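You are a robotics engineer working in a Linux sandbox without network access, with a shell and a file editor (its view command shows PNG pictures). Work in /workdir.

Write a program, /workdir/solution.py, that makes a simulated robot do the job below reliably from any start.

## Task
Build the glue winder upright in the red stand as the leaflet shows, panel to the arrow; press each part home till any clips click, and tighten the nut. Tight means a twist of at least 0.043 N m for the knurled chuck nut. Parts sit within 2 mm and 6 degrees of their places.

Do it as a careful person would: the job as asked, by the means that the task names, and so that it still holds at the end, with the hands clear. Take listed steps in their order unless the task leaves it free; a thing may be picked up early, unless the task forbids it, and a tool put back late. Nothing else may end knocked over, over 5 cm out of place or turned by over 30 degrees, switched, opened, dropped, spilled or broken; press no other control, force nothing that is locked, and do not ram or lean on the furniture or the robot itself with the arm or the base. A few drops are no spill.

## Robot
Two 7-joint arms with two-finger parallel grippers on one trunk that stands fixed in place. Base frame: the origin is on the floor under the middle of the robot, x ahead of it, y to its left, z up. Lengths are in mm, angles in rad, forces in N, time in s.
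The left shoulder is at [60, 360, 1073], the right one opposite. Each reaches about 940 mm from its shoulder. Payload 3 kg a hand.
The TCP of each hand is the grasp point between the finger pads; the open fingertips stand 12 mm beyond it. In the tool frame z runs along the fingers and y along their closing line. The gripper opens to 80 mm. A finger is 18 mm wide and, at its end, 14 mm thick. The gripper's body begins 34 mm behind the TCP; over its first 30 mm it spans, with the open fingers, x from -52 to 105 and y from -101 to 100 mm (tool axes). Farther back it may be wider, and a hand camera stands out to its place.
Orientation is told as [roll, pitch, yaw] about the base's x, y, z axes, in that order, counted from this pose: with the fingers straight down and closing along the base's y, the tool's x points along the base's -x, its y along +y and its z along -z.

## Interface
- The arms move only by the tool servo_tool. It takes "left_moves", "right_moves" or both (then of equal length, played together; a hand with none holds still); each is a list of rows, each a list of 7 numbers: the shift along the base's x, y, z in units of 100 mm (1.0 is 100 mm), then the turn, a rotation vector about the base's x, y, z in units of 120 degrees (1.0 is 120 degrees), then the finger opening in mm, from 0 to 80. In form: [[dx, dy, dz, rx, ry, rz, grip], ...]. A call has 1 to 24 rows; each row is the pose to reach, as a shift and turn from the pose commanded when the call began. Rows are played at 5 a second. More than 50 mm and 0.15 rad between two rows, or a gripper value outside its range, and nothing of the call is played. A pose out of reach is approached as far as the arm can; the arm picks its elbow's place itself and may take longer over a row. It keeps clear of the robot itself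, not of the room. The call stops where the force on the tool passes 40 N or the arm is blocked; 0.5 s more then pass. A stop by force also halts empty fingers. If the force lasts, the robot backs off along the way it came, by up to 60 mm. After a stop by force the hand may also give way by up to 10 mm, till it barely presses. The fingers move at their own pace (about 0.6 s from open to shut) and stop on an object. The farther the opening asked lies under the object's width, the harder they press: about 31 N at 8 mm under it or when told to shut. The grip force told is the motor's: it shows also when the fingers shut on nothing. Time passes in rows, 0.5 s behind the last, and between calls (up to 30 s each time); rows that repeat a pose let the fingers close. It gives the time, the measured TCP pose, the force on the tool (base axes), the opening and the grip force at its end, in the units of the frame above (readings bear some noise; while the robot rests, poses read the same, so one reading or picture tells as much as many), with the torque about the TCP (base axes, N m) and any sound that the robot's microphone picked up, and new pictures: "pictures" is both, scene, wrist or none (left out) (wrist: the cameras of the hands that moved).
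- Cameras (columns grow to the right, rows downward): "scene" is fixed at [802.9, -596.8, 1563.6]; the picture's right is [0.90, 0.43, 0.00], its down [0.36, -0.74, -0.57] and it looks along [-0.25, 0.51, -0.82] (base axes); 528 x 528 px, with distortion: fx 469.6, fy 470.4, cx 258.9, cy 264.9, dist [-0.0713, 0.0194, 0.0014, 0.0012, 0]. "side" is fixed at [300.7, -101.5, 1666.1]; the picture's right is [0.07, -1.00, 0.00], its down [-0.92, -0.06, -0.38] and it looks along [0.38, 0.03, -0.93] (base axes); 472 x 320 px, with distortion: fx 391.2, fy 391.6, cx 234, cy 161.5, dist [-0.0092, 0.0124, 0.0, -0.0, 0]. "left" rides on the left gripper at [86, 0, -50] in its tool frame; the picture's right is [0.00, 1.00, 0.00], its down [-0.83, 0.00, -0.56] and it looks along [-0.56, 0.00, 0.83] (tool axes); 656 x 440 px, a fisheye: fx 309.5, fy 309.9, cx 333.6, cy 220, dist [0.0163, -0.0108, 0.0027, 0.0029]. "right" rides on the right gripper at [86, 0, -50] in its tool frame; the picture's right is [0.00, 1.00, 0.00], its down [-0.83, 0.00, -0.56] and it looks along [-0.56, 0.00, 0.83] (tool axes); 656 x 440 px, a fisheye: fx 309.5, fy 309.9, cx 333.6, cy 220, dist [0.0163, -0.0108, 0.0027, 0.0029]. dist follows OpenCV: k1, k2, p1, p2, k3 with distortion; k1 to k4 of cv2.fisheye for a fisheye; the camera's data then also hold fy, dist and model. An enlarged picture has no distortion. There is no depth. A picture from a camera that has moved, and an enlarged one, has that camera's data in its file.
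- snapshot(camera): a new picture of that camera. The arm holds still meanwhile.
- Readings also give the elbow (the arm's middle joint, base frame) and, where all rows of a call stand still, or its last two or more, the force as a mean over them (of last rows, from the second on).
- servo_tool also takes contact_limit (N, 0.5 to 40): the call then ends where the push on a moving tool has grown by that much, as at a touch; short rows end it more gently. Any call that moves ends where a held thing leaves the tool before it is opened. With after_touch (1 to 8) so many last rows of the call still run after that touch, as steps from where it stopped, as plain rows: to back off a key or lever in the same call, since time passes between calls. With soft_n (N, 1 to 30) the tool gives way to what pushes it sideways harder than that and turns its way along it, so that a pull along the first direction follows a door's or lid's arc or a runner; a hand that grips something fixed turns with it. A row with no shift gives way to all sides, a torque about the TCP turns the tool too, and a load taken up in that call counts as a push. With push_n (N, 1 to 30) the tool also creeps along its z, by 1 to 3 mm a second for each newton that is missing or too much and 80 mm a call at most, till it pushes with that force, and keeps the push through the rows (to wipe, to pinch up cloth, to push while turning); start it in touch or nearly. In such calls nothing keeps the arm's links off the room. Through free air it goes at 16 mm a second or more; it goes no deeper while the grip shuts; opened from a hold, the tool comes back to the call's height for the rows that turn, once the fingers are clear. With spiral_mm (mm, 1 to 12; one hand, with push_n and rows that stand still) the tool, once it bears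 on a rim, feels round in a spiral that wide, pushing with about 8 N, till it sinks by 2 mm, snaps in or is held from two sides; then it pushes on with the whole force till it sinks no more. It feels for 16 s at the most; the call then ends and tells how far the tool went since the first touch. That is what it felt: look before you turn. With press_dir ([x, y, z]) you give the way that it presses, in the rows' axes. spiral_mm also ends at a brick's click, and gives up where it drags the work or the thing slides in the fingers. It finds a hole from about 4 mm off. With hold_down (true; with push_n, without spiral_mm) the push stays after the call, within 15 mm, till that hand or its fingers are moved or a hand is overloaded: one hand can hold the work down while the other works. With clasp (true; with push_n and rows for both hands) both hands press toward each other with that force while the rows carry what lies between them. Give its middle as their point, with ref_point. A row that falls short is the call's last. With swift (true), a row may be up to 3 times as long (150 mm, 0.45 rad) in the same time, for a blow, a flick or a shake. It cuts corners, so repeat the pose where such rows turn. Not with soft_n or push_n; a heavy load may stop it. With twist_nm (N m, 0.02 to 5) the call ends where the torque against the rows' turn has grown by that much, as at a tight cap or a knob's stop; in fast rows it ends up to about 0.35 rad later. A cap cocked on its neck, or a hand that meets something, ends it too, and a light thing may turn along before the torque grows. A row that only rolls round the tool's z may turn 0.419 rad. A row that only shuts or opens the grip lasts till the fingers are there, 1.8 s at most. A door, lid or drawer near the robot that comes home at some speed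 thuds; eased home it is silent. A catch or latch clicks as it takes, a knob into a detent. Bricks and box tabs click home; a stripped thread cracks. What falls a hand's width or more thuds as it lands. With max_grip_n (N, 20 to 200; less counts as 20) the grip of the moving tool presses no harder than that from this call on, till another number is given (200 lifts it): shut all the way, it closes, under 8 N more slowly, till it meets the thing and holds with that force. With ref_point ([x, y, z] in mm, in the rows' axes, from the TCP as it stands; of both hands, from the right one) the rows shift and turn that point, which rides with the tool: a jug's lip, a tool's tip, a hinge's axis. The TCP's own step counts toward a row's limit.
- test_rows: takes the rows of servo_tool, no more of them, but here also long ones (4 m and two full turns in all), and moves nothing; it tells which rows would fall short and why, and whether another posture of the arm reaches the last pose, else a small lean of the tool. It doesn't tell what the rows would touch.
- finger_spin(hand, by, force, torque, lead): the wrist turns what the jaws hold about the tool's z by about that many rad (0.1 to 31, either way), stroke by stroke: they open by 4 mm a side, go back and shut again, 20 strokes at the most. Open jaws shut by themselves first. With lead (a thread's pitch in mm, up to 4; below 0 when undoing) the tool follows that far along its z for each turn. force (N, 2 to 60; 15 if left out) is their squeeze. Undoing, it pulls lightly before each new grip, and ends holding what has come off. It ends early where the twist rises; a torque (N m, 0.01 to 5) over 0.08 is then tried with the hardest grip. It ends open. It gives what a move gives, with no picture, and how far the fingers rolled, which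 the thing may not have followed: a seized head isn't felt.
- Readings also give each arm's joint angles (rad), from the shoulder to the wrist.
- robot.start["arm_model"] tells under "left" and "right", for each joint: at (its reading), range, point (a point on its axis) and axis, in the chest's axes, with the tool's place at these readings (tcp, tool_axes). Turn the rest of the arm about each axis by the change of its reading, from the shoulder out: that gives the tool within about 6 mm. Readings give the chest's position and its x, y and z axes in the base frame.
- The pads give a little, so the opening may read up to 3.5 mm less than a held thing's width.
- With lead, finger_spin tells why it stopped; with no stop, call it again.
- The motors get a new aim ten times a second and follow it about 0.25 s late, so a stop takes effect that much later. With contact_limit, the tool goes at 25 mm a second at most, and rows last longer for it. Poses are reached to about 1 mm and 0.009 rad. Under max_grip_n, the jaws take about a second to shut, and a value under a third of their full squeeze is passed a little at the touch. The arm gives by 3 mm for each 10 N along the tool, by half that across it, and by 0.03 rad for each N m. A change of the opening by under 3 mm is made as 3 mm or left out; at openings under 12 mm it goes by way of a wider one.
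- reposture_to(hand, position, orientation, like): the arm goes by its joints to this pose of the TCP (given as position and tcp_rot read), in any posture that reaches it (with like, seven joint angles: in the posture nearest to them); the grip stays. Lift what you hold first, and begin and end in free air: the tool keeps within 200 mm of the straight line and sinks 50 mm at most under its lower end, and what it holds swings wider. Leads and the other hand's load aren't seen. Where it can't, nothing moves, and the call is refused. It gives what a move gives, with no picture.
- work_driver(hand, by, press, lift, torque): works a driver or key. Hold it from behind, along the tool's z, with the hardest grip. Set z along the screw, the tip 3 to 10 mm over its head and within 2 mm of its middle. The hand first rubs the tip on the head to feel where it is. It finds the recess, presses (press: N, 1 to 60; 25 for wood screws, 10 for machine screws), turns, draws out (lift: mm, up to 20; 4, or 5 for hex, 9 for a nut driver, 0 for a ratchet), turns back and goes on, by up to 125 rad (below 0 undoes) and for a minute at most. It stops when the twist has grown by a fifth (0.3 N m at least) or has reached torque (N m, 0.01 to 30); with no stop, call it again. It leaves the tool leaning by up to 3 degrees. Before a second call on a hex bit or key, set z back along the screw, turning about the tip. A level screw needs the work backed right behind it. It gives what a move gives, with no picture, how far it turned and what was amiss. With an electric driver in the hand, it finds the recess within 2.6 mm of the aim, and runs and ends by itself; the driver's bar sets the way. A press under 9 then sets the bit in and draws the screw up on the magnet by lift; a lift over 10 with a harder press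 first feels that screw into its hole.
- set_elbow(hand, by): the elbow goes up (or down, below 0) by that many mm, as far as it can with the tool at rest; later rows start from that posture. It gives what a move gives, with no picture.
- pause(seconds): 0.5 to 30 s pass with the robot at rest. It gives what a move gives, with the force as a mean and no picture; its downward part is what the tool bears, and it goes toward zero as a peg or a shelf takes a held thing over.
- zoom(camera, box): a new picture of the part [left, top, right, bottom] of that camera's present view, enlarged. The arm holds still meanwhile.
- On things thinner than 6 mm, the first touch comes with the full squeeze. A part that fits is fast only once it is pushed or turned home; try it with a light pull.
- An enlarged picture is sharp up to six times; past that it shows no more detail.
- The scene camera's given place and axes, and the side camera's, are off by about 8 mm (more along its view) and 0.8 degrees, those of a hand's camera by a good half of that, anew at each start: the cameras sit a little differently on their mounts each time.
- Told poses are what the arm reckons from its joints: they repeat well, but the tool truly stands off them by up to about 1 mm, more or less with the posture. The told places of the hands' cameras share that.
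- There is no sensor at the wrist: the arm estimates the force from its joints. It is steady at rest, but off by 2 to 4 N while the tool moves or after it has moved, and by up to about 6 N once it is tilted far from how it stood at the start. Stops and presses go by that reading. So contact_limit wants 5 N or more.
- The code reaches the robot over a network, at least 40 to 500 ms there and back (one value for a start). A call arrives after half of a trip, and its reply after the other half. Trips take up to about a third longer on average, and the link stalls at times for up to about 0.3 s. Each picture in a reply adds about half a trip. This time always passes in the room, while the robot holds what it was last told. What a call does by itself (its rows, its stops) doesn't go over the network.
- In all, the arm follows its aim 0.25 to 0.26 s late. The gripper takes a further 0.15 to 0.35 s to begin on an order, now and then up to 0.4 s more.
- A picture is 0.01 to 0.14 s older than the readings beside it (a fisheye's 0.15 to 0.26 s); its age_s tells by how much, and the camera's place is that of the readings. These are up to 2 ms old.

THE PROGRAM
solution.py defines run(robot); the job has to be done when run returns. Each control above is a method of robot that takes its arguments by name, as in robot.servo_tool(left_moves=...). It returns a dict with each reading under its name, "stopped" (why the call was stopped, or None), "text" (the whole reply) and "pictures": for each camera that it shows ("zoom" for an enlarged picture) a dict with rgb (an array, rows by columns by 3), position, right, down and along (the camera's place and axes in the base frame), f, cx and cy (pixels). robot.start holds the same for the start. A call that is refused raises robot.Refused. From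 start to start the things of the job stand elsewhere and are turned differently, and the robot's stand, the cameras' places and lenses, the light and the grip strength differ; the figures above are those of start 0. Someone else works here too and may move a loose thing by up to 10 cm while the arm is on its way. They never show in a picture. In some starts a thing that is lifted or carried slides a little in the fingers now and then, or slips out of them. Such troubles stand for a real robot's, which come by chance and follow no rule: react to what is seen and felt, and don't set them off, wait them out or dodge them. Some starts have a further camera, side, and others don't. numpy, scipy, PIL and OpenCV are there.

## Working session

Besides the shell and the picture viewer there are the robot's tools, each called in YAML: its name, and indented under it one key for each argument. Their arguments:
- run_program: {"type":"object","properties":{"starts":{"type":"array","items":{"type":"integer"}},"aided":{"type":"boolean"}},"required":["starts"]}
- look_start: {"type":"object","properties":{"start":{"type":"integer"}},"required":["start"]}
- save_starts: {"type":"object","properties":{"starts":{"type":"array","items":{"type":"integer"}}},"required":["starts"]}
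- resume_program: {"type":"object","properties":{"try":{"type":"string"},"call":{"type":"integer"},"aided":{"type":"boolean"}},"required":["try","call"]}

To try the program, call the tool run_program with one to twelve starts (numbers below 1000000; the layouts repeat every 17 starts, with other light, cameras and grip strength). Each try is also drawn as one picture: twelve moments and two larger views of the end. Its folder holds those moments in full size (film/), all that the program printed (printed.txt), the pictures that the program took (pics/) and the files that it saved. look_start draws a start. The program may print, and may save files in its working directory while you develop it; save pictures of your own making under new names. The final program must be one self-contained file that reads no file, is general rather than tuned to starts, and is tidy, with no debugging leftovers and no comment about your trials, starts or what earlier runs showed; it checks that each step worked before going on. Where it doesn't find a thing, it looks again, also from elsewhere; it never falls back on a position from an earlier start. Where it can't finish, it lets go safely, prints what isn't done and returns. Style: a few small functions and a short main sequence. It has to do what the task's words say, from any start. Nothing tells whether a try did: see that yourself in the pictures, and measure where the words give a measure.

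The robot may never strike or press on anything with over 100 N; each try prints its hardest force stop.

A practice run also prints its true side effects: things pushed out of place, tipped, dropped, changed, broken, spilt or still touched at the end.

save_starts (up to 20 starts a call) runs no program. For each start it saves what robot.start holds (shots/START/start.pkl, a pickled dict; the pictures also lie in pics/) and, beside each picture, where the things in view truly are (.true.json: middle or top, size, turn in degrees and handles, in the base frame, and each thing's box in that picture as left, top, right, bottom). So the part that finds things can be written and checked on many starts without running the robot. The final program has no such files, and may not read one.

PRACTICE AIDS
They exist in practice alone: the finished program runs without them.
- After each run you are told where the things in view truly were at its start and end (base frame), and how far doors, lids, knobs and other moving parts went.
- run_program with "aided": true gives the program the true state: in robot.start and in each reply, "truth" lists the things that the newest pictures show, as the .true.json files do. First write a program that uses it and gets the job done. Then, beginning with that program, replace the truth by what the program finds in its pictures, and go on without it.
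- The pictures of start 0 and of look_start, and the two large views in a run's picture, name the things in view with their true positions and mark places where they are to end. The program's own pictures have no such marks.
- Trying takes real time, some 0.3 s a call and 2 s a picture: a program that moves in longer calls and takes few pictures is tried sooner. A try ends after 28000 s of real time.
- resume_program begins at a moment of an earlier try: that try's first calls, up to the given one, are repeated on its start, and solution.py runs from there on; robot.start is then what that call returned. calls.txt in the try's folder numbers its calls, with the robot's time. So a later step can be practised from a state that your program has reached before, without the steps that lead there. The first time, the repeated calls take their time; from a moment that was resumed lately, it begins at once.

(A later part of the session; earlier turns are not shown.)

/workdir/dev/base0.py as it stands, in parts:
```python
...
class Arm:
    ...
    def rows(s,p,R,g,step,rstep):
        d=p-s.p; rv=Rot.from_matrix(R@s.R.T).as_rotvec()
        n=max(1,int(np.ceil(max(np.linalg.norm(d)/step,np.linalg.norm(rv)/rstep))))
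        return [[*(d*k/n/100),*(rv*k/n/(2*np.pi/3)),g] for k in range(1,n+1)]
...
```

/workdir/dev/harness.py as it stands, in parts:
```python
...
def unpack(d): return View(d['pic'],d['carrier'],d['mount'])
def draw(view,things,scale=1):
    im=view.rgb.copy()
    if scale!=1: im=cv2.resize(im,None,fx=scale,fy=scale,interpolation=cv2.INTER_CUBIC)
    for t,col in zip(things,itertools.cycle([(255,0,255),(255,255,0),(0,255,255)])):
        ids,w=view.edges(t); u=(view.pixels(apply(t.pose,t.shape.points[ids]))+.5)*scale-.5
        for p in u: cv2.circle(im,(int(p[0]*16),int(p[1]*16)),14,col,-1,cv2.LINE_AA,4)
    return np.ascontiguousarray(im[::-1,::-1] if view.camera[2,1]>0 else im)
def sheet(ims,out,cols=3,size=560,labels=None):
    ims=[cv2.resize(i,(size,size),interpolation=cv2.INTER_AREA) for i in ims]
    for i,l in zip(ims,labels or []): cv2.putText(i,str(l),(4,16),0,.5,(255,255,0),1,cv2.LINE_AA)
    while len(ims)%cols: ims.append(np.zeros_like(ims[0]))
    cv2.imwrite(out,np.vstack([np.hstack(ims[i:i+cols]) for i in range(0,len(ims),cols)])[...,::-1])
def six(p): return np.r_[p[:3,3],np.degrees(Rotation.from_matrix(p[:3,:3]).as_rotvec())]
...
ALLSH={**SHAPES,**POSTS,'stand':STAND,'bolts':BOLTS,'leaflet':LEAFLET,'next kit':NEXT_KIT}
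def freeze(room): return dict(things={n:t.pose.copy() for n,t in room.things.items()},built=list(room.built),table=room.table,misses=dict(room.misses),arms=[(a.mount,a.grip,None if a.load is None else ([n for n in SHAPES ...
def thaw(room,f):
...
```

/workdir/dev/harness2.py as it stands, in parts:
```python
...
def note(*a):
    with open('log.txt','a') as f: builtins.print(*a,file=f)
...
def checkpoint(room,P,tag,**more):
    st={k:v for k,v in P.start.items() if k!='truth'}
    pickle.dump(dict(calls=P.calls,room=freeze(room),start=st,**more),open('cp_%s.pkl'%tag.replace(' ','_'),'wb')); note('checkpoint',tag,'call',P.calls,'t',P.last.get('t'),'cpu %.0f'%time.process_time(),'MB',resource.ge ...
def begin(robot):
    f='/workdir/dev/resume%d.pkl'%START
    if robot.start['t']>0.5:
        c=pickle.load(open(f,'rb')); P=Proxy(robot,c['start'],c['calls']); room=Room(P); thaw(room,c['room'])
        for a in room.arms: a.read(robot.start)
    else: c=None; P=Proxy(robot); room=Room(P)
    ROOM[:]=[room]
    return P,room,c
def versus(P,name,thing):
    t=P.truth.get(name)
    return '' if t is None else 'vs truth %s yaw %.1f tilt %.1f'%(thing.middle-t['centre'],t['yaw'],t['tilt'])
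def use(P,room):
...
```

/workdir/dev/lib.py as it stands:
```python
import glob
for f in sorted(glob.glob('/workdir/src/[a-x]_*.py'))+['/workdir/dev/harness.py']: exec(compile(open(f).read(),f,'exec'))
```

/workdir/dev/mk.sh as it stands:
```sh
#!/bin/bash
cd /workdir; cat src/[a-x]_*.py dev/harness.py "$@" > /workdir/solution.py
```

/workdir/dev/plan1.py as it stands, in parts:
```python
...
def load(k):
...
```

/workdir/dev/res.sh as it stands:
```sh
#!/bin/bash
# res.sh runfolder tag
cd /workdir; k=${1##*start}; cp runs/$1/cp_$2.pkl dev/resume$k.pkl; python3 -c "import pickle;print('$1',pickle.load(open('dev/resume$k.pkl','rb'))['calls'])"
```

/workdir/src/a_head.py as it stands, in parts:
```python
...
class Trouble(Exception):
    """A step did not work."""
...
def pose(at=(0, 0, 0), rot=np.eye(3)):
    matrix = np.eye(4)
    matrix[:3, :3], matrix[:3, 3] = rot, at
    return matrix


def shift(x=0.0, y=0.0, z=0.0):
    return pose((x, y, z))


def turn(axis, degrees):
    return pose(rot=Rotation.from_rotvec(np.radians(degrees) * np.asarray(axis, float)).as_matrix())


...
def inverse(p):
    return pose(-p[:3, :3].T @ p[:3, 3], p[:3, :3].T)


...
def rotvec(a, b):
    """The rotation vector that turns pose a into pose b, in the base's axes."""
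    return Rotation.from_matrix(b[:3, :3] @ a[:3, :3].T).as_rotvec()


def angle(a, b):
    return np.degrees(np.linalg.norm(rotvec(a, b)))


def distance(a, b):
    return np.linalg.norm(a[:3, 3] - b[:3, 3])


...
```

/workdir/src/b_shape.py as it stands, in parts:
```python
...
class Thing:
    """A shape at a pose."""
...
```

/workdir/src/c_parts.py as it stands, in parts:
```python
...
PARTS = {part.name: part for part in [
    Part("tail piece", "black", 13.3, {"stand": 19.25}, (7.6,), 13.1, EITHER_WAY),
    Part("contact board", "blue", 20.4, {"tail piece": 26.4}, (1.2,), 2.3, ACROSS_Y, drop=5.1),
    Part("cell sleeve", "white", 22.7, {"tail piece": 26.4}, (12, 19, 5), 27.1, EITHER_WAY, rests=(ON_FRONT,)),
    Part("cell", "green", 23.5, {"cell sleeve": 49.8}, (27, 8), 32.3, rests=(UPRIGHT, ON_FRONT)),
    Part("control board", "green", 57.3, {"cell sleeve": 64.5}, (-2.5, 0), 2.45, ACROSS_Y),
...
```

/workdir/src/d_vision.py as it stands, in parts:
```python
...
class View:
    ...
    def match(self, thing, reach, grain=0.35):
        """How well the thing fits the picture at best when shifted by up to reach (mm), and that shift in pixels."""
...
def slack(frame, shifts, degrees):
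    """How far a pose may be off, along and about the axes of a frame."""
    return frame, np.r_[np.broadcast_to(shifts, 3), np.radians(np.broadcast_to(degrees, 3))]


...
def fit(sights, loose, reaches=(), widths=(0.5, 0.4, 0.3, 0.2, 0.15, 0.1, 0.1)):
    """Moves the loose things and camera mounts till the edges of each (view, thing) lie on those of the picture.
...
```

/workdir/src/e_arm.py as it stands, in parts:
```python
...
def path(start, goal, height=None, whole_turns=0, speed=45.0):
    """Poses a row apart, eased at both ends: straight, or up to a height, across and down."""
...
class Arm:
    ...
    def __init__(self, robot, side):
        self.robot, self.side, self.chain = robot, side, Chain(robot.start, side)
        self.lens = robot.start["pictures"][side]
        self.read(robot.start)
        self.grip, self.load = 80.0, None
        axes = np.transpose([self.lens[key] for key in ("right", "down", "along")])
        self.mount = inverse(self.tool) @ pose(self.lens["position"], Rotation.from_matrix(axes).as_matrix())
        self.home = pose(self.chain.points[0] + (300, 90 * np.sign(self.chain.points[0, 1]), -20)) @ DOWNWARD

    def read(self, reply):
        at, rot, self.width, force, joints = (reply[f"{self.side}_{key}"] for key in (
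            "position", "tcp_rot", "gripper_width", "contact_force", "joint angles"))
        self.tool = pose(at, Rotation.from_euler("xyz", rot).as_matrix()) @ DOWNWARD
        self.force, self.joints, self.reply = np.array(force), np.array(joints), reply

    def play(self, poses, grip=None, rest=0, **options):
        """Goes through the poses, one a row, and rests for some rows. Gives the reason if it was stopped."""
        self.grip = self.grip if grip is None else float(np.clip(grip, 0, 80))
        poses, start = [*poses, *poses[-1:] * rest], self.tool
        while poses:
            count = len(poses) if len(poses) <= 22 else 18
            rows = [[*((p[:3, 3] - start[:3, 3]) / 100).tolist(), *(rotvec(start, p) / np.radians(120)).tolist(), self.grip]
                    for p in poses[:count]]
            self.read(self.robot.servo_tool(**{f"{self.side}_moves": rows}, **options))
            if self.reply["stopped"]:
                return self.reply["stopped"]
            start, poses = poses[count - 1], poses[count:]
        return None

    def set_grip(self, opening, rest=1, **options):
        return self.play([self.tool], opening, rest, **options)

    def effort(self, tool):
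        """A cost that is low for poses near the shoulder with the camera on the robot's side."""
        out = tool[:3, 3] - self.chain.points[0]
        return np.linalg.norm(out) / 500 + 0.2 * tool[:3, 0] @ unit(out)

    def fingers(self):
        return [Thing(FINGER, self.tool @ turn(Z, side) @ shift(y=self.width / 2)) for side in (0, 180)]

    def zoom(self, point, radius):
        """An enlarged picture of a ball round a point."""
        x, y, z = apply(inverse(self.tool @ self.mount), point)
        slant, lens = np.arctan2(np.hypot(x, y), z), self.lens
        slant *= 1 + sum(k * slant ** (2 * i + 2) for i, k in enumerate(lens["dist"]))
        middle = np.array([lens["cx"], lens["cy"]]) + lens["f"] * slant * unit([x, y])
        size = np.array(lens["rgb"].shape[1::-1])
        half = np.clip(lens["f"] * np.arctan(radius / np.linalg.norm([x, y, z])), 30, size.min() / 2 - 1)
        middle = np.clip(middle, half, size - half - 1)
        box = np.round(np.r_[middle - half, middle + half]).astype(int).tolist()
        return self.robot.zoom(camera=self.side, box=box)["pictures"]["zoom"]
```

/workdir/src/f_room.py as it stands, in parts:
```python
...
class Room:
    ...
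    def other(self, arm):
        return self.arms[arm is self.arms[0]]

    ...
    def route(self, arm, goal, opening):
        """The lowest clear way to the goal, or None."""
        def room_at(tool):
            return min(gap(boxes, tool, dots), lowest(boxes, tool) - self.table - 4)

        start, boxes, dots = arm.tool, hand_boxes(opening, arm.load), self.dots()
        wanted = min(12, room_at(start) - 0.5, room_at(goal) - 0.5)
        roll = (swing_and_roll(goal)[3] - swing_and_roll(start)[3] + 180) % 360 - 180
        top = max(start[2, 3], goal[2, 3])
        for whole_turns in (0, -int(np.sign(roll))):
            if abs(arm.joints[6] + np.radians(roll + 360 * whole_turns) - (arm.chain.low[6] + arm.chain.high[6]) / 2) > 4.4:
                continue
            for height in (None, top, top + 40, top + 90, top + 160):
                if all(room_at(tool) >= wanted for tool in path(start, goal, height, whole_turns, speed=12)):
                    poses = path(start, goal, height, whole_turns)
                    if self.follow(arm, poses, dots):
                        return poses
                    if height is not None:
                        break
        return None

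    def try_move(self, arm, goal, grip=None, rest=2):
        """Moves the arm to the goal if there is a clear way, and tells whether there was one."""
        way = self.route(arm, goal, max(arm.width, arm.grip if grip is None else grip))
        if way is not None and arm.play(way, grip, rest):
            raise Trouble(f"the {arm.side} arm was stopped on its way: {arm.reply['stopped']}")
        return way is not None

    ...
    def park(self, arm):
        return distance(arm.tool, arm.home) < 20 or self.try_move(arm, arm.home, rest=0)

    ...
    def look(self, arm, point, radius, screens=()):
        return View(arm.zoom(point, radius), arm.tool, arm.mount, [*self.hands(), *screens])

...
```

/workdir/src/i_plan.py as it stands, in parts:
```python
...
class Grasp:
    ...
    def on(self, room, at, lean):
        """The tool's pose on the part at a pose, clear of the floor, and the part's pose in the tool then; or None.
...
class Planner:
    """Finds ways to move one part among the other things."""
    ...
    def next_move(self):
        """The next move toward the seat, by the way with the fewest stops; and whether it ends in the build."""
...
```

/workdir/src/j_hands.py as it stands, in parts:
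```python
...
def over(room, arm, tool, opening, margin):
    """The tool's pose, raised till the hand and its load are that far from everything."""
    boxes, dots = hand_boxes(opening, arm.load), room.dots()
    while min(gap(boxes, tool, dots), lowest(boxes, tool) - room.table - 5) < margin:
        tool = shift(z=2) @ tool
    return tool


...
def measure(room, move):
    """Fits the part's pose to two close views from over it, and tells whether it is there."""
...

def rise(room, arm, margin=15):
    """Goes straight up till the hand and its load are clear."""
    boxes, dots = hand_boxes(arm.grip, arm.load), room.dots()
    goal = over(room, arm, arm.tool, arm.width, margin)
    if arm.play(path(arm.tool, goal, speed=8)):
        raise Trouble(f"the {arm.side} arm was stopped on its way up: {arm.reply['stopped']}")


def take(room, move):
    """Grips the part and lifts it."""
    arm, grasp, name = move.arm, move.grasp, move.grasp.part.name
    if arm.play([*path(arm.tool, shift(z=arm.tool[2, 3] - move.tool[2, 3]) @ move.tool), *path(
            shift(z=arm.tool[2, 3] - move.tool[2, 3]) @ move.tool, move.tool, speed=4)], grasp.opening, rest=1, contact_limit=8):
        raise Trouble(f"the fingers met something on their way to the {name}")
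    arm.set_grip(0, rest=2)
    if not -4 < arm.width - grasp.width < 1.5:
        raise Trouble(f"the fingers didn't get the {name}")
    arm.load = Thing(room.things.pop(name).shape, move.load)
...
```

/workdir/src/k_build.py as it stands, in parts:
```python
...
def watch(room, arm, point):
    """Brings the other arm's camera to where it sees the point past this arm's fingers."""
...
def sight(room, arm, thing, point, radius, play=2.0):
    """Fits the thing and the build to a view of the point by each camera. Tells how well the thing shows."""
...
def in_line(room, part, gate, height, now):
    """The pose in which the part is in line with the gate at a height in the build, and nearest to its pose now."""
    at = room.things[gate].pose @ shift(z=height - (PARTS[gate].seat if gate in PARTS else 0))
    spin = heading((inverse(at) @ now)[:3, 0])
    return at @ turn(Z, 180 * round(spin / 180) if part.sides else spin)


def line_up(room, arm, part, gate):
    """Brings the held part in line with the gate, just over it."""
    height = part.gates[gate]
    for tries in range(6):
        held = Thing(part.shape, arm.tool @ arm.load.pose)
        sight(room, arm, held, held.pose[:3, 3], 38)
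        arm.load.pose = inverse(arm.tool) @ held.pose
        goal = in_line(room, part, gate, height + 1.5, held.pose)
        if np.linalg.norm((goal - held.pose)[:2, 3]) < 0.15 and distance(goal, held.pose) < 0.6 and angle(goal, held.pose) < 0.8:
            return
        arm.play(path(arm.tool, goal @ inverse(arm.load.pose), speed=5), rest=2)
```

```bash
cd /workdir; cat runs/014_start0/log.txt
```

```text
up cmd [ 0.  0. 10.] meas-cmd [-0.3  0.2 -0.1] [0. 0. 0.] [-1.1  0.3 -3. ]
rest cmd [ 0.  0. 10.] meas-cmd [-0.3  0.1 -0.2] [0. 0. 0.] [-1.3  0.3 -2.9]
rest cmd [ 0.  0. 10.] meas-cmd [-0.3  0.1 -0.2] [0. 0. 0.] [-1.   0.3 -3. ]
rest cmd [ 0.  0. 10.] meas-cmd [-0.3  0.1 -0.2] [0. 0. 0.] [-1.1  0.3 -2.9]
x cmd [ 0.2  0.  10. ] meas-cmd [ 0.7  0.5 -0.2] [0. 0. 0.] [ 0.9  0.2 -0.9]
x cmd [ 0.4  0.  10. ] meas-cmd [ 0.5  0.4 -0.1] [0. 0. 0.] [ 0.9  0.2 -0.9]
x cmd [ 0.6  0.  10. ] meas-cmd [ 0.3  0.4 -0.1] [0. 0. 0.] [ 1.   0.4 -1. ]
x cmd [ 0.8  0.  10. ] meas-cmd [ 0.1  0.4 -0.1] [0. 0. 0.] [ 0.9  0.3 -1.1]
x cmd [ 1.  0. 10.] meas-cmd [-0.1  0.4 -0.1] [0. 0. 0.] [ 0.9  0.2 -1.1]
x cmd [ 1.2  0.  10. ] meas-cmd [-0.3  0.4 -0.1] [0. 0. 0.] [ 0.8  0.3 -1. ]
-x cmd [ 1.  0. 10.] meas-cmd [-0.1  0.4 -0.1] [0. 0. 0.] [ 0.9  0.3 -1. ]
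-x cmd [ 0.8  0.  10. ] meas-cmd [ 0.1  0.4 -0.1] [0. 0. 0.] [ 0.9  0.3 -1. ]
-x cmd [ 0.6  0.  10. ] meas-cmd [ 0.3  0.4 -0.1] [0. 0. 0.] [ 0.9  0.3 -1.1]
-x cmd [ 0.4  0.  10. ] meas-cmd [ 0.5  0.4 -0.1] [0. 0. 0.] [ 0.8  0.3 -1. ]
-x cmd [ 0.2  0.  10. ] meas-cmd [ 0.7  0.4 -0.1] [0. 0. 0.] [ 0.8  0.3 -1. ]
-x cmd [ 0.  0. 10.] meas-cmd [ 0.9  0.4 -0.1] [0. 0. 0.] [ 0.8  0.3 -1. ]
y cmd [ 0.   0.2 10. ] meas-cmd [ 0.9  0.2 -0.1] [0. 0. 0.] [ 0.9  0.4 -1. ]
y cmd [ 0.   0.4 10. ] meas-cmd [0.7 1.  0.1] [0. 0. 0.] [ 1.2 -0.5 -1.3]
y cmd [ 0.   0.6 10. ] meas-cmd [ 0.6  0.8 -0.1] [0. 0. 0.] [ 1.2 -0.4 -1.4]
y cmd [ 0.   0.8 10. ] meas-cmd [ 0.6  0.6 -0.1] [0. 0. 0.] [ 1.4 -0.4 -1.4]
y cmd [ 0.  1. 10.] meas-cmd [ 0.6  0.4 -0.1] [0. 0. 0.] [ 1.3 -0.4 -1.3]
y cmd [ 0.   1.2 10. ] meas-cmd [ 0.6  0.1 -0.1] [0. 0. 0.] [ 1.2 -0.4 -1.2]
-y cmd [ 0.  1. 10.] meas-cmd [ 0.6  0.3 -0.1] [0. 0. 0.] [ 1.3 -0.4 -1.4]
-y cmd [ 0.   0.8 10. ] meas-cmd [ 0.6  0.5 -0.1] [0. 0. 0.] [ 1.3 -0.4 -1.4]
-y cmd [ 0.   0.6 10. ] meas-cmd [ 0.6  0.7 -0.1] [0. 0. 0.] [ 1.2 -0.3 -1.4]
-y cmd [ 0.   0.4 10. ] meas-cmd [ 0.6  1.  -0.1] [0. 0. 0.] [ 1.2 -0.4 -1.3]
-y cmd [ 0.   0.2 10. ] meas-cmd [ 0.6  1.2 -0.1] [0. 0. 0.] [ 1.2 -0.4 -1.4]
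-y cmd [ 0.  0. 10.] meas-cmd [ 0.6  1.3 -0.1] [0. 0. 0.] [ 1.4 -0.4 -1.5]
cycle cmd [ 0.  0. 10.] meas-cmd [0.2 0.3 0.4] [0. 0. 0.] [-1.1  1.6 -1.5]
cycle cmd [ 0.  0. 10.] meas-cmd [0.2 0.3 0.3] [0. 0. 0.] [-1.4  0.7 -2.8]
cycle cmd [ 0.  0. 10.] meas-cmd [0.1 0.6 0.3] [0. 0. 0.] [-0.1  0.6 -1.5]
cycle cmd [ 0.  0. 10.] meas-cmd [0.2 0.6 0.1] [0. 0. 0.] [ 0.2  0.6 -2.1]
cycle x cmd [ 0.2  0.  10. ] meas-cmd [-0.   0.6  0.3] [0. 0. 0.] [ 0.   0.3 -0.4]
cycle x cmd [ 0.4  0.  10. ] meas-cmd [-0.3  0.6  0.3] [0. 0. 0.] [ 0.7 -0.8 -1.2]
cycle x cmd [ 0.6  0.  10. ] meas-cmd [-0.3  0.6  0.1] [0. 0. 0.] [ 1.4  0.6 -2. ]
cycle y cmd [ 0.6  0.2 10. ] meas-cmd [-0.1  0.4  0.4] [0. 0. 0.] [-0.7  0.3 -0.7]
cycle y cmd [ 0.6  0.4 10. ] meas-cmd [-0.3  0.4  0.5] [0. 0. 0.] [ 0.7  0.6 -1.8]
cycle y cmd [ 0.6  0.6 10. ] meas-cmd [ 0.1  0.3 -0.1] [0. 0. 0.] [-0.8  0.5 -1.9]
up cmd [ 0.6  0.6 20. ] meas-cmd [-0.1  0.4 -0.1] [0. 0. 0.] [-0.7  0.4 -3.3]
down cmd [ 0.6  0.6 19. ] meas-cmd [ 0.2  0.6 -0.4] [0. 0. 0.] [-0.3 -0.2 -2.1]
down cmd [ 0.6  0.6 18. ] meas-cmd [ 0.1  0.1 -0.3] [0. 0. 0.] [-0.1  0.7 -3.1]
down cmd [ 0.6  0.6 17. ] meas-cmd [-0.1  0.3 -0.1] [0. 0. 0.] [ 0.   0.5 -1.8]
down cmd [ 0.6  0.6 16. ] meas-cmd [-0.   0.3 -0.2] [0. 0. 0.] [ 1.3  0.8 -1.4]
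down cmd [ 0.6  0.6 15. ] meas-cmd [-0.   0.2 -0.3] [0. 0. 0.] [ 0.3 -0.2 -0.8]
down cmd [ 0.6  0.6 14. ] meas-cmd [-0.1  0.5 -0.3] [0. 0. 0.] [ 0.2  0.4 -0.7]
down cmd [ 0.6  0.6 13. ] meas-cmd [ 0.1  0.4 -0.3] [0. 0. 0.] [-0.4  1.  -2.1]
down cmd [ 0.6  0.6 12. ] meas-cmd [-0.   0.3 -0.3] [0. 0. 0.] [ 0.9 -0.4 -1.1]
down cmd [ 0.6  0.6 11. ] meas-cmd [-0.   0.3 -0.1] [0. 0. 0.] [ 0.   1.6 -1.4]
down cmd [ 0.6  0.6 10. ] meas-cmd [-0.   0.4 -0.4] [0. 0. 0.] [ 0.9  1.4 -0.4]
up cmd [ 0.6  0.6 20. ] meas-cmd [-0.1  0.5 -0.3] [0. 0. 0.] [ 1.2  0.3 -2.3]
down3 cmd [ 0.6  0.6 17. ] meas-cmd [-0.3  0.4  0.7] [0. 0. 0.] [ 0.1 -0.1 -1.5]
down3 cmd [ 0.6  0.6 14. ] meas-cmd [-0.2  0.2  0.6] [0. 0. 0.] [ 0.3  1.  -0.5]
down3 cmd [ 0.6  0.6 11. ] meas-cmd [-0.   0.3 -0.2] [0. 0. 0.] [0.  1.2 0.4]
```

```bash
cd /workdir; 
cat > dev/e6.py <<'EOF'
def run(robot):
    P,room,c=begin(robot); arm=room.arms[0]; cmd=np.zeros(3)
    def go(*rows,**k):
        nonlocal cmd
        arm.read(P.servo_tool(left_moves=[[*(np.array(r)/100).tolist(),0,0,0,0] for r in rows],**k)); cmd=cmd+rows[-1]
        return (arm.tool-T0)[:3,3]-cmd
    def show(tag,e):
        e=np.array(e); note(tag,'mean',e.mean(0),'sd',e.std(0),'\n',e.T)
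    T0=arm.tool.copy(); z=(0,0,0); u=lambda h:(0,0,h)
    go(u(5),u(10))
    show('one row 3',[go(u(3),u(3),z,z) for i in range(10)])
    show('one row 8',[go(u(8),u(8),z,z) for i in range(10)])
    show('rows 3',[go(u(3),u(6),u(6),u(3),z,z) for i in range(10)])
    rng=np.random.default_rng(0); e=[]
    for i in range(12):
        d=np.r_[rng.uniform(-.5,.5,2),0]; e.append(go(d+u(3),d+u(3),d,d))
    show('lateral',e)
    e=[]
    for i in range(12):
        d=np.r_[rng.uniform(-.5,.5,2),0]; e.append(go(d+u(8),d+u(8),d+u(4),d,d))
    show('lateral 8',e)
    v=room.look(arm,arm.tool[:3,3],30); note(repr(P.last['pictures']['zoom']['position']),repr(P.last['pictures']['zoom']['right']),arm.reply['left_position'],arm.reply['left_tcp_rot'])
EOF
dev/mk.sh dev/harness2.py dev/e6.py
```

```text
(no output)
```

resume_program:
  try: "013_start0"
  call: 95

```text
start 0: the program ran to its end; ended at 245 s after 56 calls; force stops 0; side effects: gr tail is still touched; picture: runs/015_start0/film.png
truly, at the start (base frame, mm): tail piece middle [647.0, 50.0, 752.0], turned -79.0 degrees; blue contact board middle [506.0, -57.0, 754.0], turned -43.0 degrees; round cell middle [392.0, -25.0, 748.0], turned -52.0 degrees; green control board middle [541.0, 85.0, 754.0], turned -43.0 degrees; drive motor middle [582.0, -88.0, 751.0], turned -93.0 degrees; gearbox middle [595.0, -139.0, 761.0], turned -68.0 degrees; ball bearing middle [666.0, -225.0, 755.0], turned -45.0 degrees; winding rod middle [804.0, -88.0, 792.0], turned -45.0 degrees; cell sleeve middle [511.0, -163.0, 750.0], turned -99.0 degrees; motor mount middle [666.0, 112.0, 751.0], turned 6.0 degrees; tool housing middle [763.0, -18.0, 756.0], turned -158.0 degrees; nose piece middle [716.0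, -274.0, 756.0], turned -45.0 degrees; chuck body middle [786.0, -365.0, 746.0], turned 10.0 degrees; knurled chuck nut middle [628.0, -275.0, 748.0], turned -78.0 degrees; grey parts board middle [547.0, 39.0, 746.0], turned -43.0 degrees; leaflet middle [843.0, 135.0, 873.0], turned -41.0 degrees
truly, at the end (base frame, mm): tail piece middle [666.0, -64.0, 778.0], turned -45.0 degrees; blue contact board middle [506.0, -57.0, 754.0], turned -43.0 degrees; round cell middle [392.0, -25.0, 748.0], turned -52.0 degrees; green control board middle [541.0, 85.0, 754.0], turned -43.0 degrees; drive motor middle [582.0, -88.0, 751.0], turned -93.0 degrees; gearbox middle [595.0, -139.0, 761.0], turned -68.0 degrees; ball bearing middle [666.0, -225.0, 755.0], turned -45.0 degrees; collet middle [803.0, -217.0, 751.0], turned 103.0 degrees; winding rod middle [804.0, -88.0, 792.0], turned -45.0 degrees; cell sleeve middle [511.0, -163.0, 750.0], turned -99.0 degrees; motor mount middle [666.0, 112.0, 751.0], turned 6.0 degrees; tool housing middle [763.0, -18.0, 756.0], turned -158.0 degrees; nose piece middle [716.0, -274.0, 756.0], turned -45.0 degrees; chuck body middle [786.0, -365.0, 746.0], turned 10.0 degrees; knurled chuck nut middle [628.0, -275.0, 748.0], turned -78.0 degrees; grey parts board middle [760.0, -180.0, 754.0], turned -45.0 degrees
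```

```bash
cd /workdir; cat runs/015_start0/log.txt
```

```text
one row 3 mean [-0.11  0.22  0.21] sd [0.18 0.1  0.19] 
 [[-0.3 -0.3 -0.4 -0.1 -0.1 -0.1  0.2  0.   0.1 -0.1]
 [ 0.1  0.1  0.1  0.4  0.3  0.3  0.2  0.3  0.2  0.2]
 [ 0.   0.2  0.3  0.1  0.   0.3  0.5  0.4  0.4 -0.1]]
one row 8 mean [-0.18  0.47  0.34] sd [0.18 0.12 0.35] 
 [[ 0.   0.  -0.5 -0.5 -0.2 -0.2  0.  -0.1 -0.1 -0.2]
 [ 0.4  0.3  0.4  0.6  0.6  0.3  0.4  0.6  0.5  0.6]
 [ 0.2 -0.1  0.7  0.8  0.6  0.5  0.6  0.4 -0.1 -0.2]]
rows 3 mean [0.02 0.57 0.03] sd [0.22 0.22 0.18] 
 [[-0.3  0.4  0.2  0.  -0.1 -0.1 -0.3  0.   0.2  0.2]
 [ 0.6  1.2  0.4  0.5  0.6  0.5  0.6  0.5  0.4  0.4]
 [ 0.   0.   0.2 -0.3 -0.1  0.2  0.  -0.1  0.   0.4]]
lateral mean [0.04 0.45 0.22] sd [0.22 0.15 0.3 ] 
 [[ 0.06  0.02 -0.39  0.4   0.16  0.14 -0.01 -0.24 -0.21  0.19  0.26  0.09]
 [ 0.43  0.81  0.3   0.27  0.34  0.43  0.3   0.52  0.58  0.46  0.54  0.39]
 [-0.2  -0.4   0.3   0.2   0.2   0.4   0.3   0.8   0.5   0.1   0.1   0.3 ]]
lateral 8 mean [-0.3   0.47  0.22] sd [0.31 0.19 0.2 ] 
 [[-0.02  0.38 -0.   -0.19 -0.23 -0.15 -0.44 -0.67 -0.64 -0.74 -0.43 -0.46]
 [ 0.31  0.82  0.67  0.68  0.46  0.55  0.36  0.31  0.28  0.45  0.16  0.53]
 [ 0.3   0.2   0.    0.2   0.1   0.2   0.4   0.6   0.5   0.1  -0.1   0.1 ]]
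array([606.3,  -2.4, 841.7]) array([ 0.71,  0.71, -0.01]) [666.5, -63.8, 791.3] [-0.007, -0.009, -0.787]
```

```bash
cd /workdir; 
cat > dev/e6.py <<'EOF'
def run(robot):
    P,room,c=begin(robot); use(P,room); arm=room.arms[0]; S=room.things['stand'].pose; part=PARTS['tail piece']
    def where(tag): note(tag,'t',arm.reply['t'] if 't' in arm.reply else arm.reply['text'][:10],six(inverse(S)@arm.tool@arm.load.pose),arm.force,arm.reply['stopped'])
    for off in ((.6,0),(0,.6),(-.5,-.5),(1,-1),(0,0),(0,0),(0,0)):
        held=arm.tool@arm.load.pose
        for h in (25,22.5,20):
            goal=in_line(room,part,'stand',h,held)@shift(*off)
            arm.play([goal@inverse(arm.load.pose)],rest=1)
        where('over %s'%(off,))
        arm.play([arm.tool],rest=2,push_n=8,spiral_mm=2); where('spiral')
        note([l for l in arm.reply['text'].split('\n') if not re.match(r'(left_|right_|chest|truth)',l)])
        arm.play(path(arm.tool,shift(z=12)@arm.tool,speed=4)); where('up')
    held=Thing(part.shape,arm.tool@arm.load.pose); sight(room,arm,held,held.pose[:3,3],38)
EOF
dev/mk.sh dev/harness2.py dev/e6.py
```

```text
(no output)
```

resume_program:
  try: "013_start0"
  call: 95

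```text
start 0: the program ran to its end; ended at 253 s after 37 calls; force stops 0; side effects: gr tail is still touched; picture: runs/016_start0/film.png
truly, at the start (base frame, mm): tail piece middle [647.0, 50.0, 752.0], turned -79.0 degrees; blue contact board middle [506.0, -57.0, 754.0], turned -43.0 degrees; round cell middle [392.0, -25.0, 748.0], turned -52.0 degrees; green control board middle [541.0, 85.0, 754.0], turned -43.0 degrees; drive motor middle [582.0, -88.0, 751.0], turned -93.0 degrees; gearbox middle [595.0, -139.0, 761.0], turned -68.0 degrees; ball bearing middle [666.0, -225.0, 755.0], turned -45.0 degrees; winding rod middle [804.0, -88.0, 792.0], turned -45.0 degrees; cell sleeve middle [511.0, -163.0, 750.0], turned -99.0 degrees; motor mount middle [666.0, 112.0, 751.0], turned 6.0 degrees; tool housing middle [763.0, -18.0, 756.0], turned -158.0 degrees; nose piece middle [716.0, -274.0, 756.0], turned -45.0 degrees; chuck body middle [786.0, -365.0, 746.0], turned 10.0 degrees; knurled chuck nut middle [628.0, -275.0, 748.0], turned -78.0 degrees; grey parts board middle [547.0, 39.0, 746.0], turned -43.0 degrees; leaflet middle [843.0, 135.0, 873.0], turned -41.0 degrees
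truly, at the end (base frame, mm): tail piece middle [665.0, -63.0, 772.0], turned -45.0 degrees; blue contact board middle [506.0, -57.0, 754.0], turned -43.0 degrees; round cell middle [392.0, -25.0, 748.0], turned -52.0 degrees; green control board middle [541.0, 85.0, 754.0], turned -43.0 degrees; drive motor middle [582.0, -88.0, 751.0], turned -93.0 degrees; gearbox middle [595.0, -139.0, 761.0], turned -68.0 degrees; ball bearing middle [666.0, -225.0, 755.0], turned -45.0 degrees; collet middle [803.0, -217.0, 751.0], turned 103.0 degrees; winding rod middle [804.0, -88.0, 792.0], turned -45.0 degrees; cell sleeve middle [511.0, -163.0, 750.0], turned -99.0 degrees; motor mount middle [666.0, 112.0, 751.0], turned 6.0 degrees; tool housing middle [763.0, -18.0, 756.0], turned -158.0 degrees; nose piece middle [716.0, -274.0, 756.0], turned -45.0 degrees; chuck body middle [786.0, -365.0, 746.0], turned 10.0 degrees; knurled chuck nut middle [628.0, -275.0, 748.0], turned -78.0 degrees; grey parts board middle [760.0, -180.0, 754.0], turned -45.0 degrees
```

```bash
cd /workdir; cat runs/016_start0/log.txt
```

```text
over (0.6, 0) t 166.1 [   0.07    0.17   20.1     0.62   -0.26 -179.66] [ 1.   1.2 -1.2] None
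   # 99 servo_tool stopped in row 3 (left hand): it sank and bears again, or is held from two sides; the commanded pose is now the measured one left joints allow a turn about the tool's z of: [3.84, -2.443]|the left tool went since the first touch: [-1.0, 0.2, -4.0]|stopped in row 3 (left hand): it sank and bears again, or is held from two sides; the commanded pose is now the measured one
spiral t 172.5 [  -0.38   -0.23   14.5     0.89    0.1  -179.66] [ 0.5 -0.4 -1. ] stopped in row 3 (left hand): it sank and bears again, or is held from two sides; the commanded pose is now the measured one
['t: 172.5', "left joints allow a turn about the tool's z of: [3.84, -2.443]", 'the left tool went since the first touch: [-1.0, 0.2, -4.0]', 'stopped in row 3 (left hand): it sank and bears again, or is held from two sides; the commanded pose is now the measured one']
up t 174.1 [  -0.47   -0.6    26.2     0.71    0.1  -179.6 ] [-1.9  0.  -1.9] None
over (0, 0.6) t 177.0 [  -0.34   -0.53   19.9     0.08    0.37 -179.66] [ 0.9  0.1 -1.9] None
spiral t 194.6 [  -0.24   -0.11   14.5     1.49    0.66 -177.99] [ 3.7 -1.6  7.2] None
['t: 194.6', "left joints allow a turn about the tool's z of: [3.84, -2.443]", 'the left tool went since the first touch: [-0.4, 0.6, 0.1]']
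up t 196.2 [  -2.85    0.88   21.01    0.87    1.01 -178.33] [ 0.6  0.8 -0.5] None
over (-0.5, -0.5) t 199.1 [   0.62    0.24   20.     -0.37   -0.26 -179.89] [ 0.3  0.  -0.3] None
   # 109 servo_tool stopped in row 3 (left hand): it sank and bears again, or is held from two sides; the commanded pose is now the measured one left joints allow a turn about the tool's z of: [3.84, -2.443]|the left tool went since the first touch: [-1.3, 0.5, -4.6]|stopped in row 3 (left hand): it sank and bears again, or is held from two sides; the commanded pose is now the measured one
spiral t 206.3 [  -0.42   -0.31   14.2     0.71    0.37 -179.77] [-1.  -0.3 -2.1] stopped in row 3 (left hand): it sank and bears again, or is held from two sides; the commanded pose is now the measured one
['t: 206.3', "left joints allow a turn about the tool's z of: [3.84, -2.443]", 'the left tool went since the first touch: [-1.3, 0.5, -4.6]', 'stopped in row 3 (left hand): it sank and bears again, or is held from two sides; the commanded pose is now the measured one']
up t 207.9 [  -0.83   -0.33   26.2     0.71    0.37 -179.77] [-0.5 -0.1 -1.1] None
over (1, -1) t 210.8 [  -0.37    1.62   20.41    0.26    0.19 -179.89] [-0.5  0.  -0.8] None
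   # 114 servo_tool stopped in row 3 (left hand): it sank and bears again, or is held from two sides; the commanded pose is now the measured one left joints allow a turn about the tool's z of: [3.84, -2.443]|the left tool went since the first touch: [-1.1, 0.3, -4.4]|stopped in row 3 (left hand): it sank and bears again, or is held from two sides; the commanded pose is now the measured one
spiral t 219.3 [  -0.56   -0.03   14.3     0.71    0.37 -179.66] [ 2.1 -1.4  0.6] stopped in row 3 (left hand): it sank and bears again, or is held from two sides; the commanded pose is now the measured one
['t: 219.3', "left joints allow a turn about the tool's z of: [3.84, -2.443]", 'the left tool went since the first touch: [-1.1, 0.3, -4.4]', 'stopped in row 3 (left hand): it sank and bears again, or is held from two sides; the commanded pose is now the measured one']
up t 220.8 [  -0.83   -0.33   26.5     0.71    0.37 -179.66] [ 0.4  0.5 -2.3] None
over (0, 0) t 223.8 [  0.49  -0.03  20.     0.01  -0.1  179.94] [-0.3  0.6 -1.9] None
   # 119 servo_tool stopped in row 3 (left hand): it sank and bears again, or is held from two sides; the commanded pose is now the measured one left joints allow a turn about the tool's z of: [3.84, -2.443]|the left tool went since the first touch: [-1.1, 0.6, -4.4]|stopped in row 3 (left hand): it sank and bears again, or is held from two sides; the commanded pose is now the measured one
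spiral t 230.9 [  -0.35   -0.26   14.5     0.7     0.91 -179.77] [ 0.5  1.6 -0.9] stopped in row 3 (left hand): it sank and bears again, or is held from two sides; the commanded pose is now the measured one
['t: 230.9', "left joints allow a turn about the tool's z of: [3.84, -2.443]", 'the left tool went since the first touch: [-1.1, 0.6, -4.4]', 'stopped in row 3 (left hand): it sank and bears again, or is held from two sides; the commanded pose is now the measured one']
up t 232.5 [  -1.01   -0.76   26.2     0.52    1.   -179.76] [-1.7 -0.1 -1.4] None
over (0, 0) t 235.5 [   0.2    -0.44   20.      0.26   -0.17 -179.78] [ 0.1  0.2 -0.2] None
   # 124 servo_tool stopped in row 3 (left hand): it sank and bears again, or is held from two sides; the commanded pose is now the measured one left joints allow a turn about the tool's z of: [3.84, -2.443]|the left tool went since the first touch: [0.3, 0.3, -4.1]|stopped in row 3 (left hand): it sank and bears again, or is held from two sides; the commanded pose is now the measured one
spiral t 241.2 [  -0.19    0.11   14.21   -0.82    0.36 -179.49] [-0.8  0.1 -1. ] stopped in row 3 (left hand): it sank and bears again, or is held from two sides; the commanded pose is now the measured one
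['t: 241.2', "left joints allow a turn about the tool's z of: [3.84, -2.443]", 'the left tool went since the first touch: [0.3, 0.3, -4.1]', 'stopped in row 3 (left hand): it sank and bears again, or is held from two sides; the commanded pose is now the measured one']
up t 242.8 [   0.46    0.3    25.61   -0.82    0.36 -179.49] [ 0.2 -0.3 -1.4] None
over (0, 0) t 245.7 [  0.05   0.64  20.8   -0.53   0.08 179.99] [ 0.3  1.3 -2.9] None
   # 129 servo_tool stopped in row 3 (left hand): it sank and bears again, or is held from two sides; the commanded pose is now the measured one left joints allow a turn about the tool's z of: [3.84, -2.443]|the left tool went since the first touch: [-0.2, 0.1, -4.2]|stopped in row 3 (left hand): it sank and bears again, or is held from two sides; the commanded pose is now the measured one
spiral t 250.9 [  -0.01   -0.09   14.11   -0.64    0.09 -179.26] [-1.1  1.2 -0.3] stopped in row 3 (left hand): it sank and bears again, or is held from two sides; the commanded pose is now the measured one
['t: 250.9', "left joints allow a turn about the tool's z of: [3.84, -2.443]", 'the left tool went since the first touch: [-0.2, 0.1, -4.2]', 'stopped in row 3 (left hand): it sank and bears again, or is held from two sides; the commanded pose is now the measured one']
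up t 252.4 [  -0.14    0.31   25.31   -0.64    0.09 -179.26] [ 0.7  0.4 -1.5] None
 sight 132 moved [-0.14  0.09  0.03  0.36 -0.01 -0.34] build [ 0.05 -0.01  0.09] in stand [  -0.04    0.2    25.25   -0.65   -0.47 -179.6 ] last [0. 0. 0. 0. 0. 0.] [0.63 0.53]
```

```bash
cd /workdir; python3 - <<'EOF'
import re
s=open('src/e_arm.py').read()
old=s[s.index('    def play(self'):s.index('    def effort(self')]
new='''    def play(self, poses, grip=None, rest=0, **options):
        """Aims at the poses, one a row, and rests for some rows. Gives the reason if it was stopped."""
        self.grip = self.grip if grip is None else float(np.clip(grip, 0, 80))
        poses = [*poses, *poses[-1:] * rest]
        while poses:
            count = len(poses) if len(poses) <= 22 else 18
            rows = [[*((p - self.aim)[:3, 3] / 100).tolist(), *(rotvec(self.aim, p) / np.radians(120)).tolist(), self.grip]
                    for p in poses[:count]]
            self.read(self.robot.servo_tool(**{f"{self.side}_moves": rows}, **options))
            if self.reply["stopped"]:
                self.aim = self.tool
                return self.reply["stopped"]
            self.aim, poses = poses[count - 1], poses[count:]
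        return None

    def go(self, poses, grip=None, rest=0, **options):
        """As play, where nothing should stop the arm."""
        if self.play(poses, grip, rest, **options):
            raise Trouble(f"the {self.side} arm was {self.reply['stopped']}")

    def set_grip(self, opening, rest=1, **options):
        self.go([self.aim], opening, rest, **options)

    def aim_for(self, tool):
        """The aim that brings the tool to this pose, given how far it stands off its aim now."""
        return tool @ inverse(self.tool) @ self.aim

    def home_in(self, tool, grip=None):
        """Goes slowly and straight to the pose. A last small roll makes the arm finish even its shortest step."""
        aim = shift(z=2) @ tool
        for _ in range(4):
            self.go([*path(self.aim, aim @ turn(Z, 1.2), speed=4), aim], grip, rest=1, contact_limit=8)
            if distance(self.tool, tool) < 0.35:
                break
            aim = pose((self.aim + tool - self.tool)[:3, 3], tool[:3, :3])

'''
s=s.replace(old,new).replace("self.grip, self.load = 80.0, None","self.aim, self.grip, self.load = self.tool, 80.0, None")
open('src/e_arm.py','w').write(s)
s=open('src/f_room.py').read()
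s=s.replace("start, boxes, dots = arm.tool,","start, boxes, dots = arm.aim,")
s=s.replace('''        if way is not None and arm.play(way, grip, rest):
            raise Trouble(f"the {arm.side} arm was stopped on its way: {arm.reply['stopped']}")
''','''        if way is not None:
            arm.go(way, grip, rest)
''')
open('src/f_room.py','w').write(s)
s=open('src/j_hands.py').read()
s=s[:s.index('def rise(')]+'''def rise(room, arm, margin=15):
    """Goes straight up till the hand and its load are clear."""
    arm.go(path(arm.aim, over(room, arm, arm.aim, arm.width, margin), speed=8))


def take(room, move):
    """Grips the part and lifts it."""
    arm, grasp, name = move.arm, move.grasp, move.grasp.part.name
    arm.go(path(arm.aim, shift(z=(arm.aim - move.tool)[2, 3]) @ move.tool), grasp.opening)
    arm.home_in(move.tool)
    load = inverse(arm.tool) @ move.tool @ move.load
    arm.set_grip(0, rest=2)
    if not -4 < arm.width - grasp.width < 1.5:
        raise Trouble(f"the fingers didn't get the {name}")
    arm.load = Thing(room.things.pop(name).shape, pose(load[:3, 3] * (1, 0, 1), move.load[:3, :3]))
    rise(room, arm)
'''
open('src/j_hands.py','w').write(s)
s=open('src/k_build.py').read()
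s=s[:s.index('def line_up(')]+'''def height_of(room, arm):
    """How high in the build the held part's bottom is."""
    return (inverse(room.things["stand"].pose) @ arm.tool @ arm.load.pose)[2, 3]


def steer(room, arm, part, gate, heights, **options):
    """Takes the held part through these heights in line with the gate."""
    held = arm.tool @ arm.load.pose
    tools = [in_line(room, part, gate, height, held) @ inverse(arm.load.pose) for height in heights]
    arm.go([shift(z=(arm.tool - arm.aim)[2, 3]) @ arm.aim_for(tool) for tool in tools], rest=1, **options)


def check_load(room, arm):
    held = Thing(arm.load.shape, arm.tool @ arm.load.pose)
    sight(room, arm, held, held.pose[:3, 3], 38)
    arm.load.pose = inverse(arm.tool) @ held.pose


def enter(room, arm, part, gate):
    """Lowers the held part into the gate; where it lands on the rim, lifts it and tries again."""
    height = part.gates[gate]
    for tries in range(15):
        if tries % 3 == 0:
            check_load(room, arm)
        steer(room, arm, part, gate, height + np.array([3, 1.5, 0, -1.5, -3]))
        note('  peck',gate,six(inverse(room.things[gate].pose)@arm.tool@arm.load.pose),'h %.2f'%(height_of(room, arm)-height),arm.force)
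        if height_of(room, arm) < height - 1.5:
            return
        arm.go([shift(z=3) @ arm.aim, shift(z=6) @ arm.aim], rest=1)
    raise Trouble(f"the {part.name} doesn't go into the {gate}")
'''
open('src/k_build.py','w').write(s)
s=open('dev/harness.py').read()
s=s.replace("misses=dict(room.misses),arms","misses=dict(room.misses),aims=[a.aim for a in room.arms],arms")
open('dev/harness.py','w').write(s)
s=open('dev/harness2.py').read()
s=s.replace("for a in room.arms: a.read(robot.start)","for i,a in enumerate(room.arms): a.read(robot.start); a.aim=c['room']['aims'][i] if 'aims' in c['room'] else a.tool")
open('dev/harness2.py','w').write(s)
EOF
cat > dev/e5.py <<'EOF'
def press(P,room,arm,force,step=2):
    base=arm.force.copy(); z0=height_of(room,arm)
    for i in range(40):
        push=arm.force-base
        if push[2]>force: break
        arm.go([pose(np.r_[push[:2]/8*(push[2]>3),-step])@arm.aim],rest=1)
        note('   press h %.2f lag %.2f'%(height_of(room,arm),(arm.tool-arm.aim)[2,3]),arm.force-base,(inverse(room.things['stand'].pose)@arm.tool@arm.load.pose)[:2,3],arm.width)
def bring(P,room,name):
    part=PARTS[name]
    for _ in range(3):
        move,last=Planner(room,part).next_move(); arm=move.arm
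        note(name,arm.side,move.grasp.side,move.grasp.tilt,last,move.blockers)
        room.park(room.other(arm))
        measure(room,move)
        move,last=Planner(room,part).next_move()
        if move.arm is not arm or angle(move.tool,arm.tool)>10: note('again'); arm=move.arm; room.park(room.other(arm)); measure(room,move); move.tool,move.load=move.grasp.on(room,room.things[name].pose,move.lean)
        take(room,move); note('width',arm.width,'of',move.grasp.width)
        if last: return move
        tool=move.goal@inverse(arm.load.pose); room.move(arm,over(room,arm,tool,arm.width,12)); arm.home_in(tool); arm.set_grip(move.grasp.opening,2)
        room.things[name]=Thing(part.shape,arm.tool@arm.load.pose); arm.load=None; rise(room,arm)
def fit_in(P,room,name,move,force=12):
    part,arm=PARTS[name],move.arm
    for i,(gate,height) in enumerate(part.gates.items()):
        if i==0:
            goal=in_line(room,part,gate,height+8,move.goal)
            room.move(arm,over(room,arm,goal@inverse(arm.load.pose),arm.width,7)); watch(room,arm,goal[:3,3]); check_load(room,arm)
            checkpoint(room,P,'over '+name,side=arm.side,opening=move.grasp.opening)
        h=height_of(room,arm); steer(room,arm,part,gate,np.linspace(h,height+3,int((h-height)/4)+2))
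        if not part.drop: enter(room,arm,part,gate)
    if part.drop:
        check_load(room,arm); steer(room,arm,part,gate,part.seat+part.drop+np.array([3,1.5,0,-.5])); note(height_of(room,arm),arm.force)
    else:
        h=height_of(room,arm)
        if h>part.seat+6: steer(room,arm,part,gate,np.linspace(h,part.seat+4,int((h-part.seat)/4)+2))
        press(P,room,arm,force)
        arm.go(path(arm.aim,shift(z=-.5)@arm.tool,speed=3))
    thing=Thing(part.shape,shift(z=-part.drop)@arm.tool@arm.load.pose)
    arm.set_grip(move.grasp.opening,2); arm.load=None; room.things[name]=thing; rise(room,arm,8)
    sight(room,arm,thing,thing.middle,38); room.built.append(name); note(versus(P,name,thing))
    checkpoint(room,P,name)
def run(robot):
    P,room,c=begin(robot); use(P,room)
    for name in NAMES:
        fit_in(P,room,name,bring(P,room,name))
EOF
echo "NAMES=['tail piece','contact board','cell sleeve']" > dev/n.py
dev/res.sh 012_start0 survey; dev/mk.sh dev/harness2.py dev/n.py dev/e5.py
```

```text
012_start0 67
```

resume_program:
  try: "012_start0"
  call: 67

```text
start 0: the program crashed; ended at 148 s after 10 calls; force stops 0; side effects: gr tail is still touched; picture: runs/017_start0/film.png
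truly, at the start (base frame, mm): tail piece middle [647.0, 50.0, 752.0], turned -79.0 degrees; blue contact board middle [506.0, -57.0, 754.0], turned -43.0 degrees; round cell middle [392.0, -25.0, 748.0], turned -52.0 degrees; green control board middle [541.0, 85.0, 754.0], turned -43.0 degrees; drive motor middle [582.0, -88.0, 751.0], turned -93.0 degrees; gearbox middle [595.0, -139.0, 761.0], turned -68.0 degrees; ball bearing middle [666.0, -225.0, 755.0], turned -45.0 degrees; winding rod middle [804.0, -88.0, 792.0], turned -45.0 degrees; cell sleeve middle [511.0, -163.0, 750.0], turned -99.0 degrees; motor mount middle [666.0, 112.0, 751.0], turned 6.0 degrees; tool housing middle [763.0, -18.0, 756.0], turned -158.0 degrees; nose piece middle [716.0, -274.0, 756.0], turned -45.0 degrees; chuck body middle [786.0, -365.0, 746.0], turned 10.0 degrees; knurled chuck nut middle [628.0, -275.0, 748.0], turned -78.0 degrees; grey parts board middle [547.0, 39.0, 746.0], turned -43.0 degrees; leaflet middle [843.0, 135.0, 873.0], turned -41.0 degrees
truly, at the end (base frame, mm): tail piece middle [648.0, 50.0, 752.0], turned -79.0 degrees; blue contact board middle [506.0, -57.0, 754.0], turned -43.0 degrees; round cell middle [392.0, -25.0, 748.0], turned -52.0 degrees; green control board middle [541.0, 85.0, 754.0], turned -43.0 degrees; drive motor middle [582.0, -88.0, 751.0], turned -93.0 degrees; gearbox middle [595.0, -139.0, 761.0], turned -68.0 degrees; ball bearing middle [666.0, -225.0, 755.0], turned -45.0 degrees; winding rod middle [804.0, -88.0, 792.0], turned -45.0 degrees; cell sleeve middle [511.0, -163.0, 750.0], turned -99.0 degrees; motor mount middle [666.0, 112.0, 751.0], turned 6.0 degrees; tool housing middle [763.0, -18.0, 756.0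], turned -158.0 degrees; nose piece middle [716.0, -274.0, 756.0], turned -45.0 degrees; chuck body middle [786.0, -365.0, 746.0], turned 10.0 degrees; knurled chuck nut middle [628.0, -275.0, 748.0], turned -78.0 degrees; grey parts board middle [547.0, 39.0, 746.0], turned -43.0 degrees; leaflet middle [843.0, 135.0, 873.0], turned -41.0 degrees
Traceback (most recent call last):
  File "solution.py", line 1467, in run
    fit_in(P,room,name,bring(P,room,name))
                       ~~~~~^^^^^^^^^^^^^
  File "solution.py", line 1440, in bring
    take(room,move); note('width',arm.width,'of',move.grasp.width)
    ~~~~^^^^^^^^^^^
  File "solution.py", line 1267, in take
    raise Trouble(f"the fingers didn't get the {name}")
<run_path>.Trouble: the fingers didn't get the tail piece
```

```bash
cd /workdir; cat runs/017_start0/log.txt
```

```text
tail piece left 180 0 True []
 measure tail piece True moved [ 0.21 -0.69 -0.41] 0.2 [648.11  50.1  743.58   0.     0.   101.16] low -1.13 
```

```bash
cd /workdir; cat > dev/m1.py <<'EOF'
exec(open('/workdir/dev/lib.py').read())
ims=[]
for f in sys.argv[1:]:
    o=pickle.load(open(f,'rb')); vs=[unpack(d) for d in o['views']]; n,p=o['things'][0]; th=Thing(ALLSH[n],p)
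    print(f,[six(v.carrier) for v in vs],six(p))
    for v in vs:
        t=Thing(th.shape,p.copy()); s=fit([(v,t)],{t:slack(pose(t.middle),(3,3,.01),(.01,.01,2))},widths=(.3,.2,.15,.1,.1)); print('  single',six(t.pose),s)
    ims+=[draw(v,[th]) for v in vs]
sheet(ims,'/tmp/a.jpg',cols=2,size=560)
EOF
python3 dev/m1.py runs/013_start0/d071_m.pkl runs/017_start0/d07*_m.pkl; tail -12 runs/017_start0/calls.txt
```

```text
runs/013_start0/d071_m.pkl [array([ 677.5 ,   57.1 ,  832.3 , -114.6 , -138.57,   -0.23]), array([ 648.  ,   50.  ,  781.7 , -114.65, -138.63,   -0.37])] [647.63  50.63 745.07  -0.     0.   100.95]
  single [647.78  50.7  745.07  -0.     0.   101.15] [0.53]
  single [647.52  50.6  745.07  -0.     0.   100.89] [0.62]
runs/017_start0/d072_m.pkl [array([678.  ,  56.8 , 832.3 , 114.47, 138.84,   0.39]), array([648.4 ,  51.  , 782.2 , 114.47, 138.84,   0.39])] [648.11  50.1  743.58   0.     0.   101.16]
  single [648.31  50.15 743.58   0.    -0.   101.47] [0.37]
  single [648.06  50.21 743.58  -0.     0.   101.07] [0.41]
66 131.7 s servo_tool
67 131.8 s zoom
68 134.9 s servo_tool
69 138.9 s servo_tool
70 139.0 s zoom
71 140.7 s servo_tool
72 140.8 s zoom
73 142.0 s servo_tool
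74 144.1 s servo_tool
75 145.5 s servo_tool
76 146.7 s servo_tool
77 148.3 s servo_tool
```

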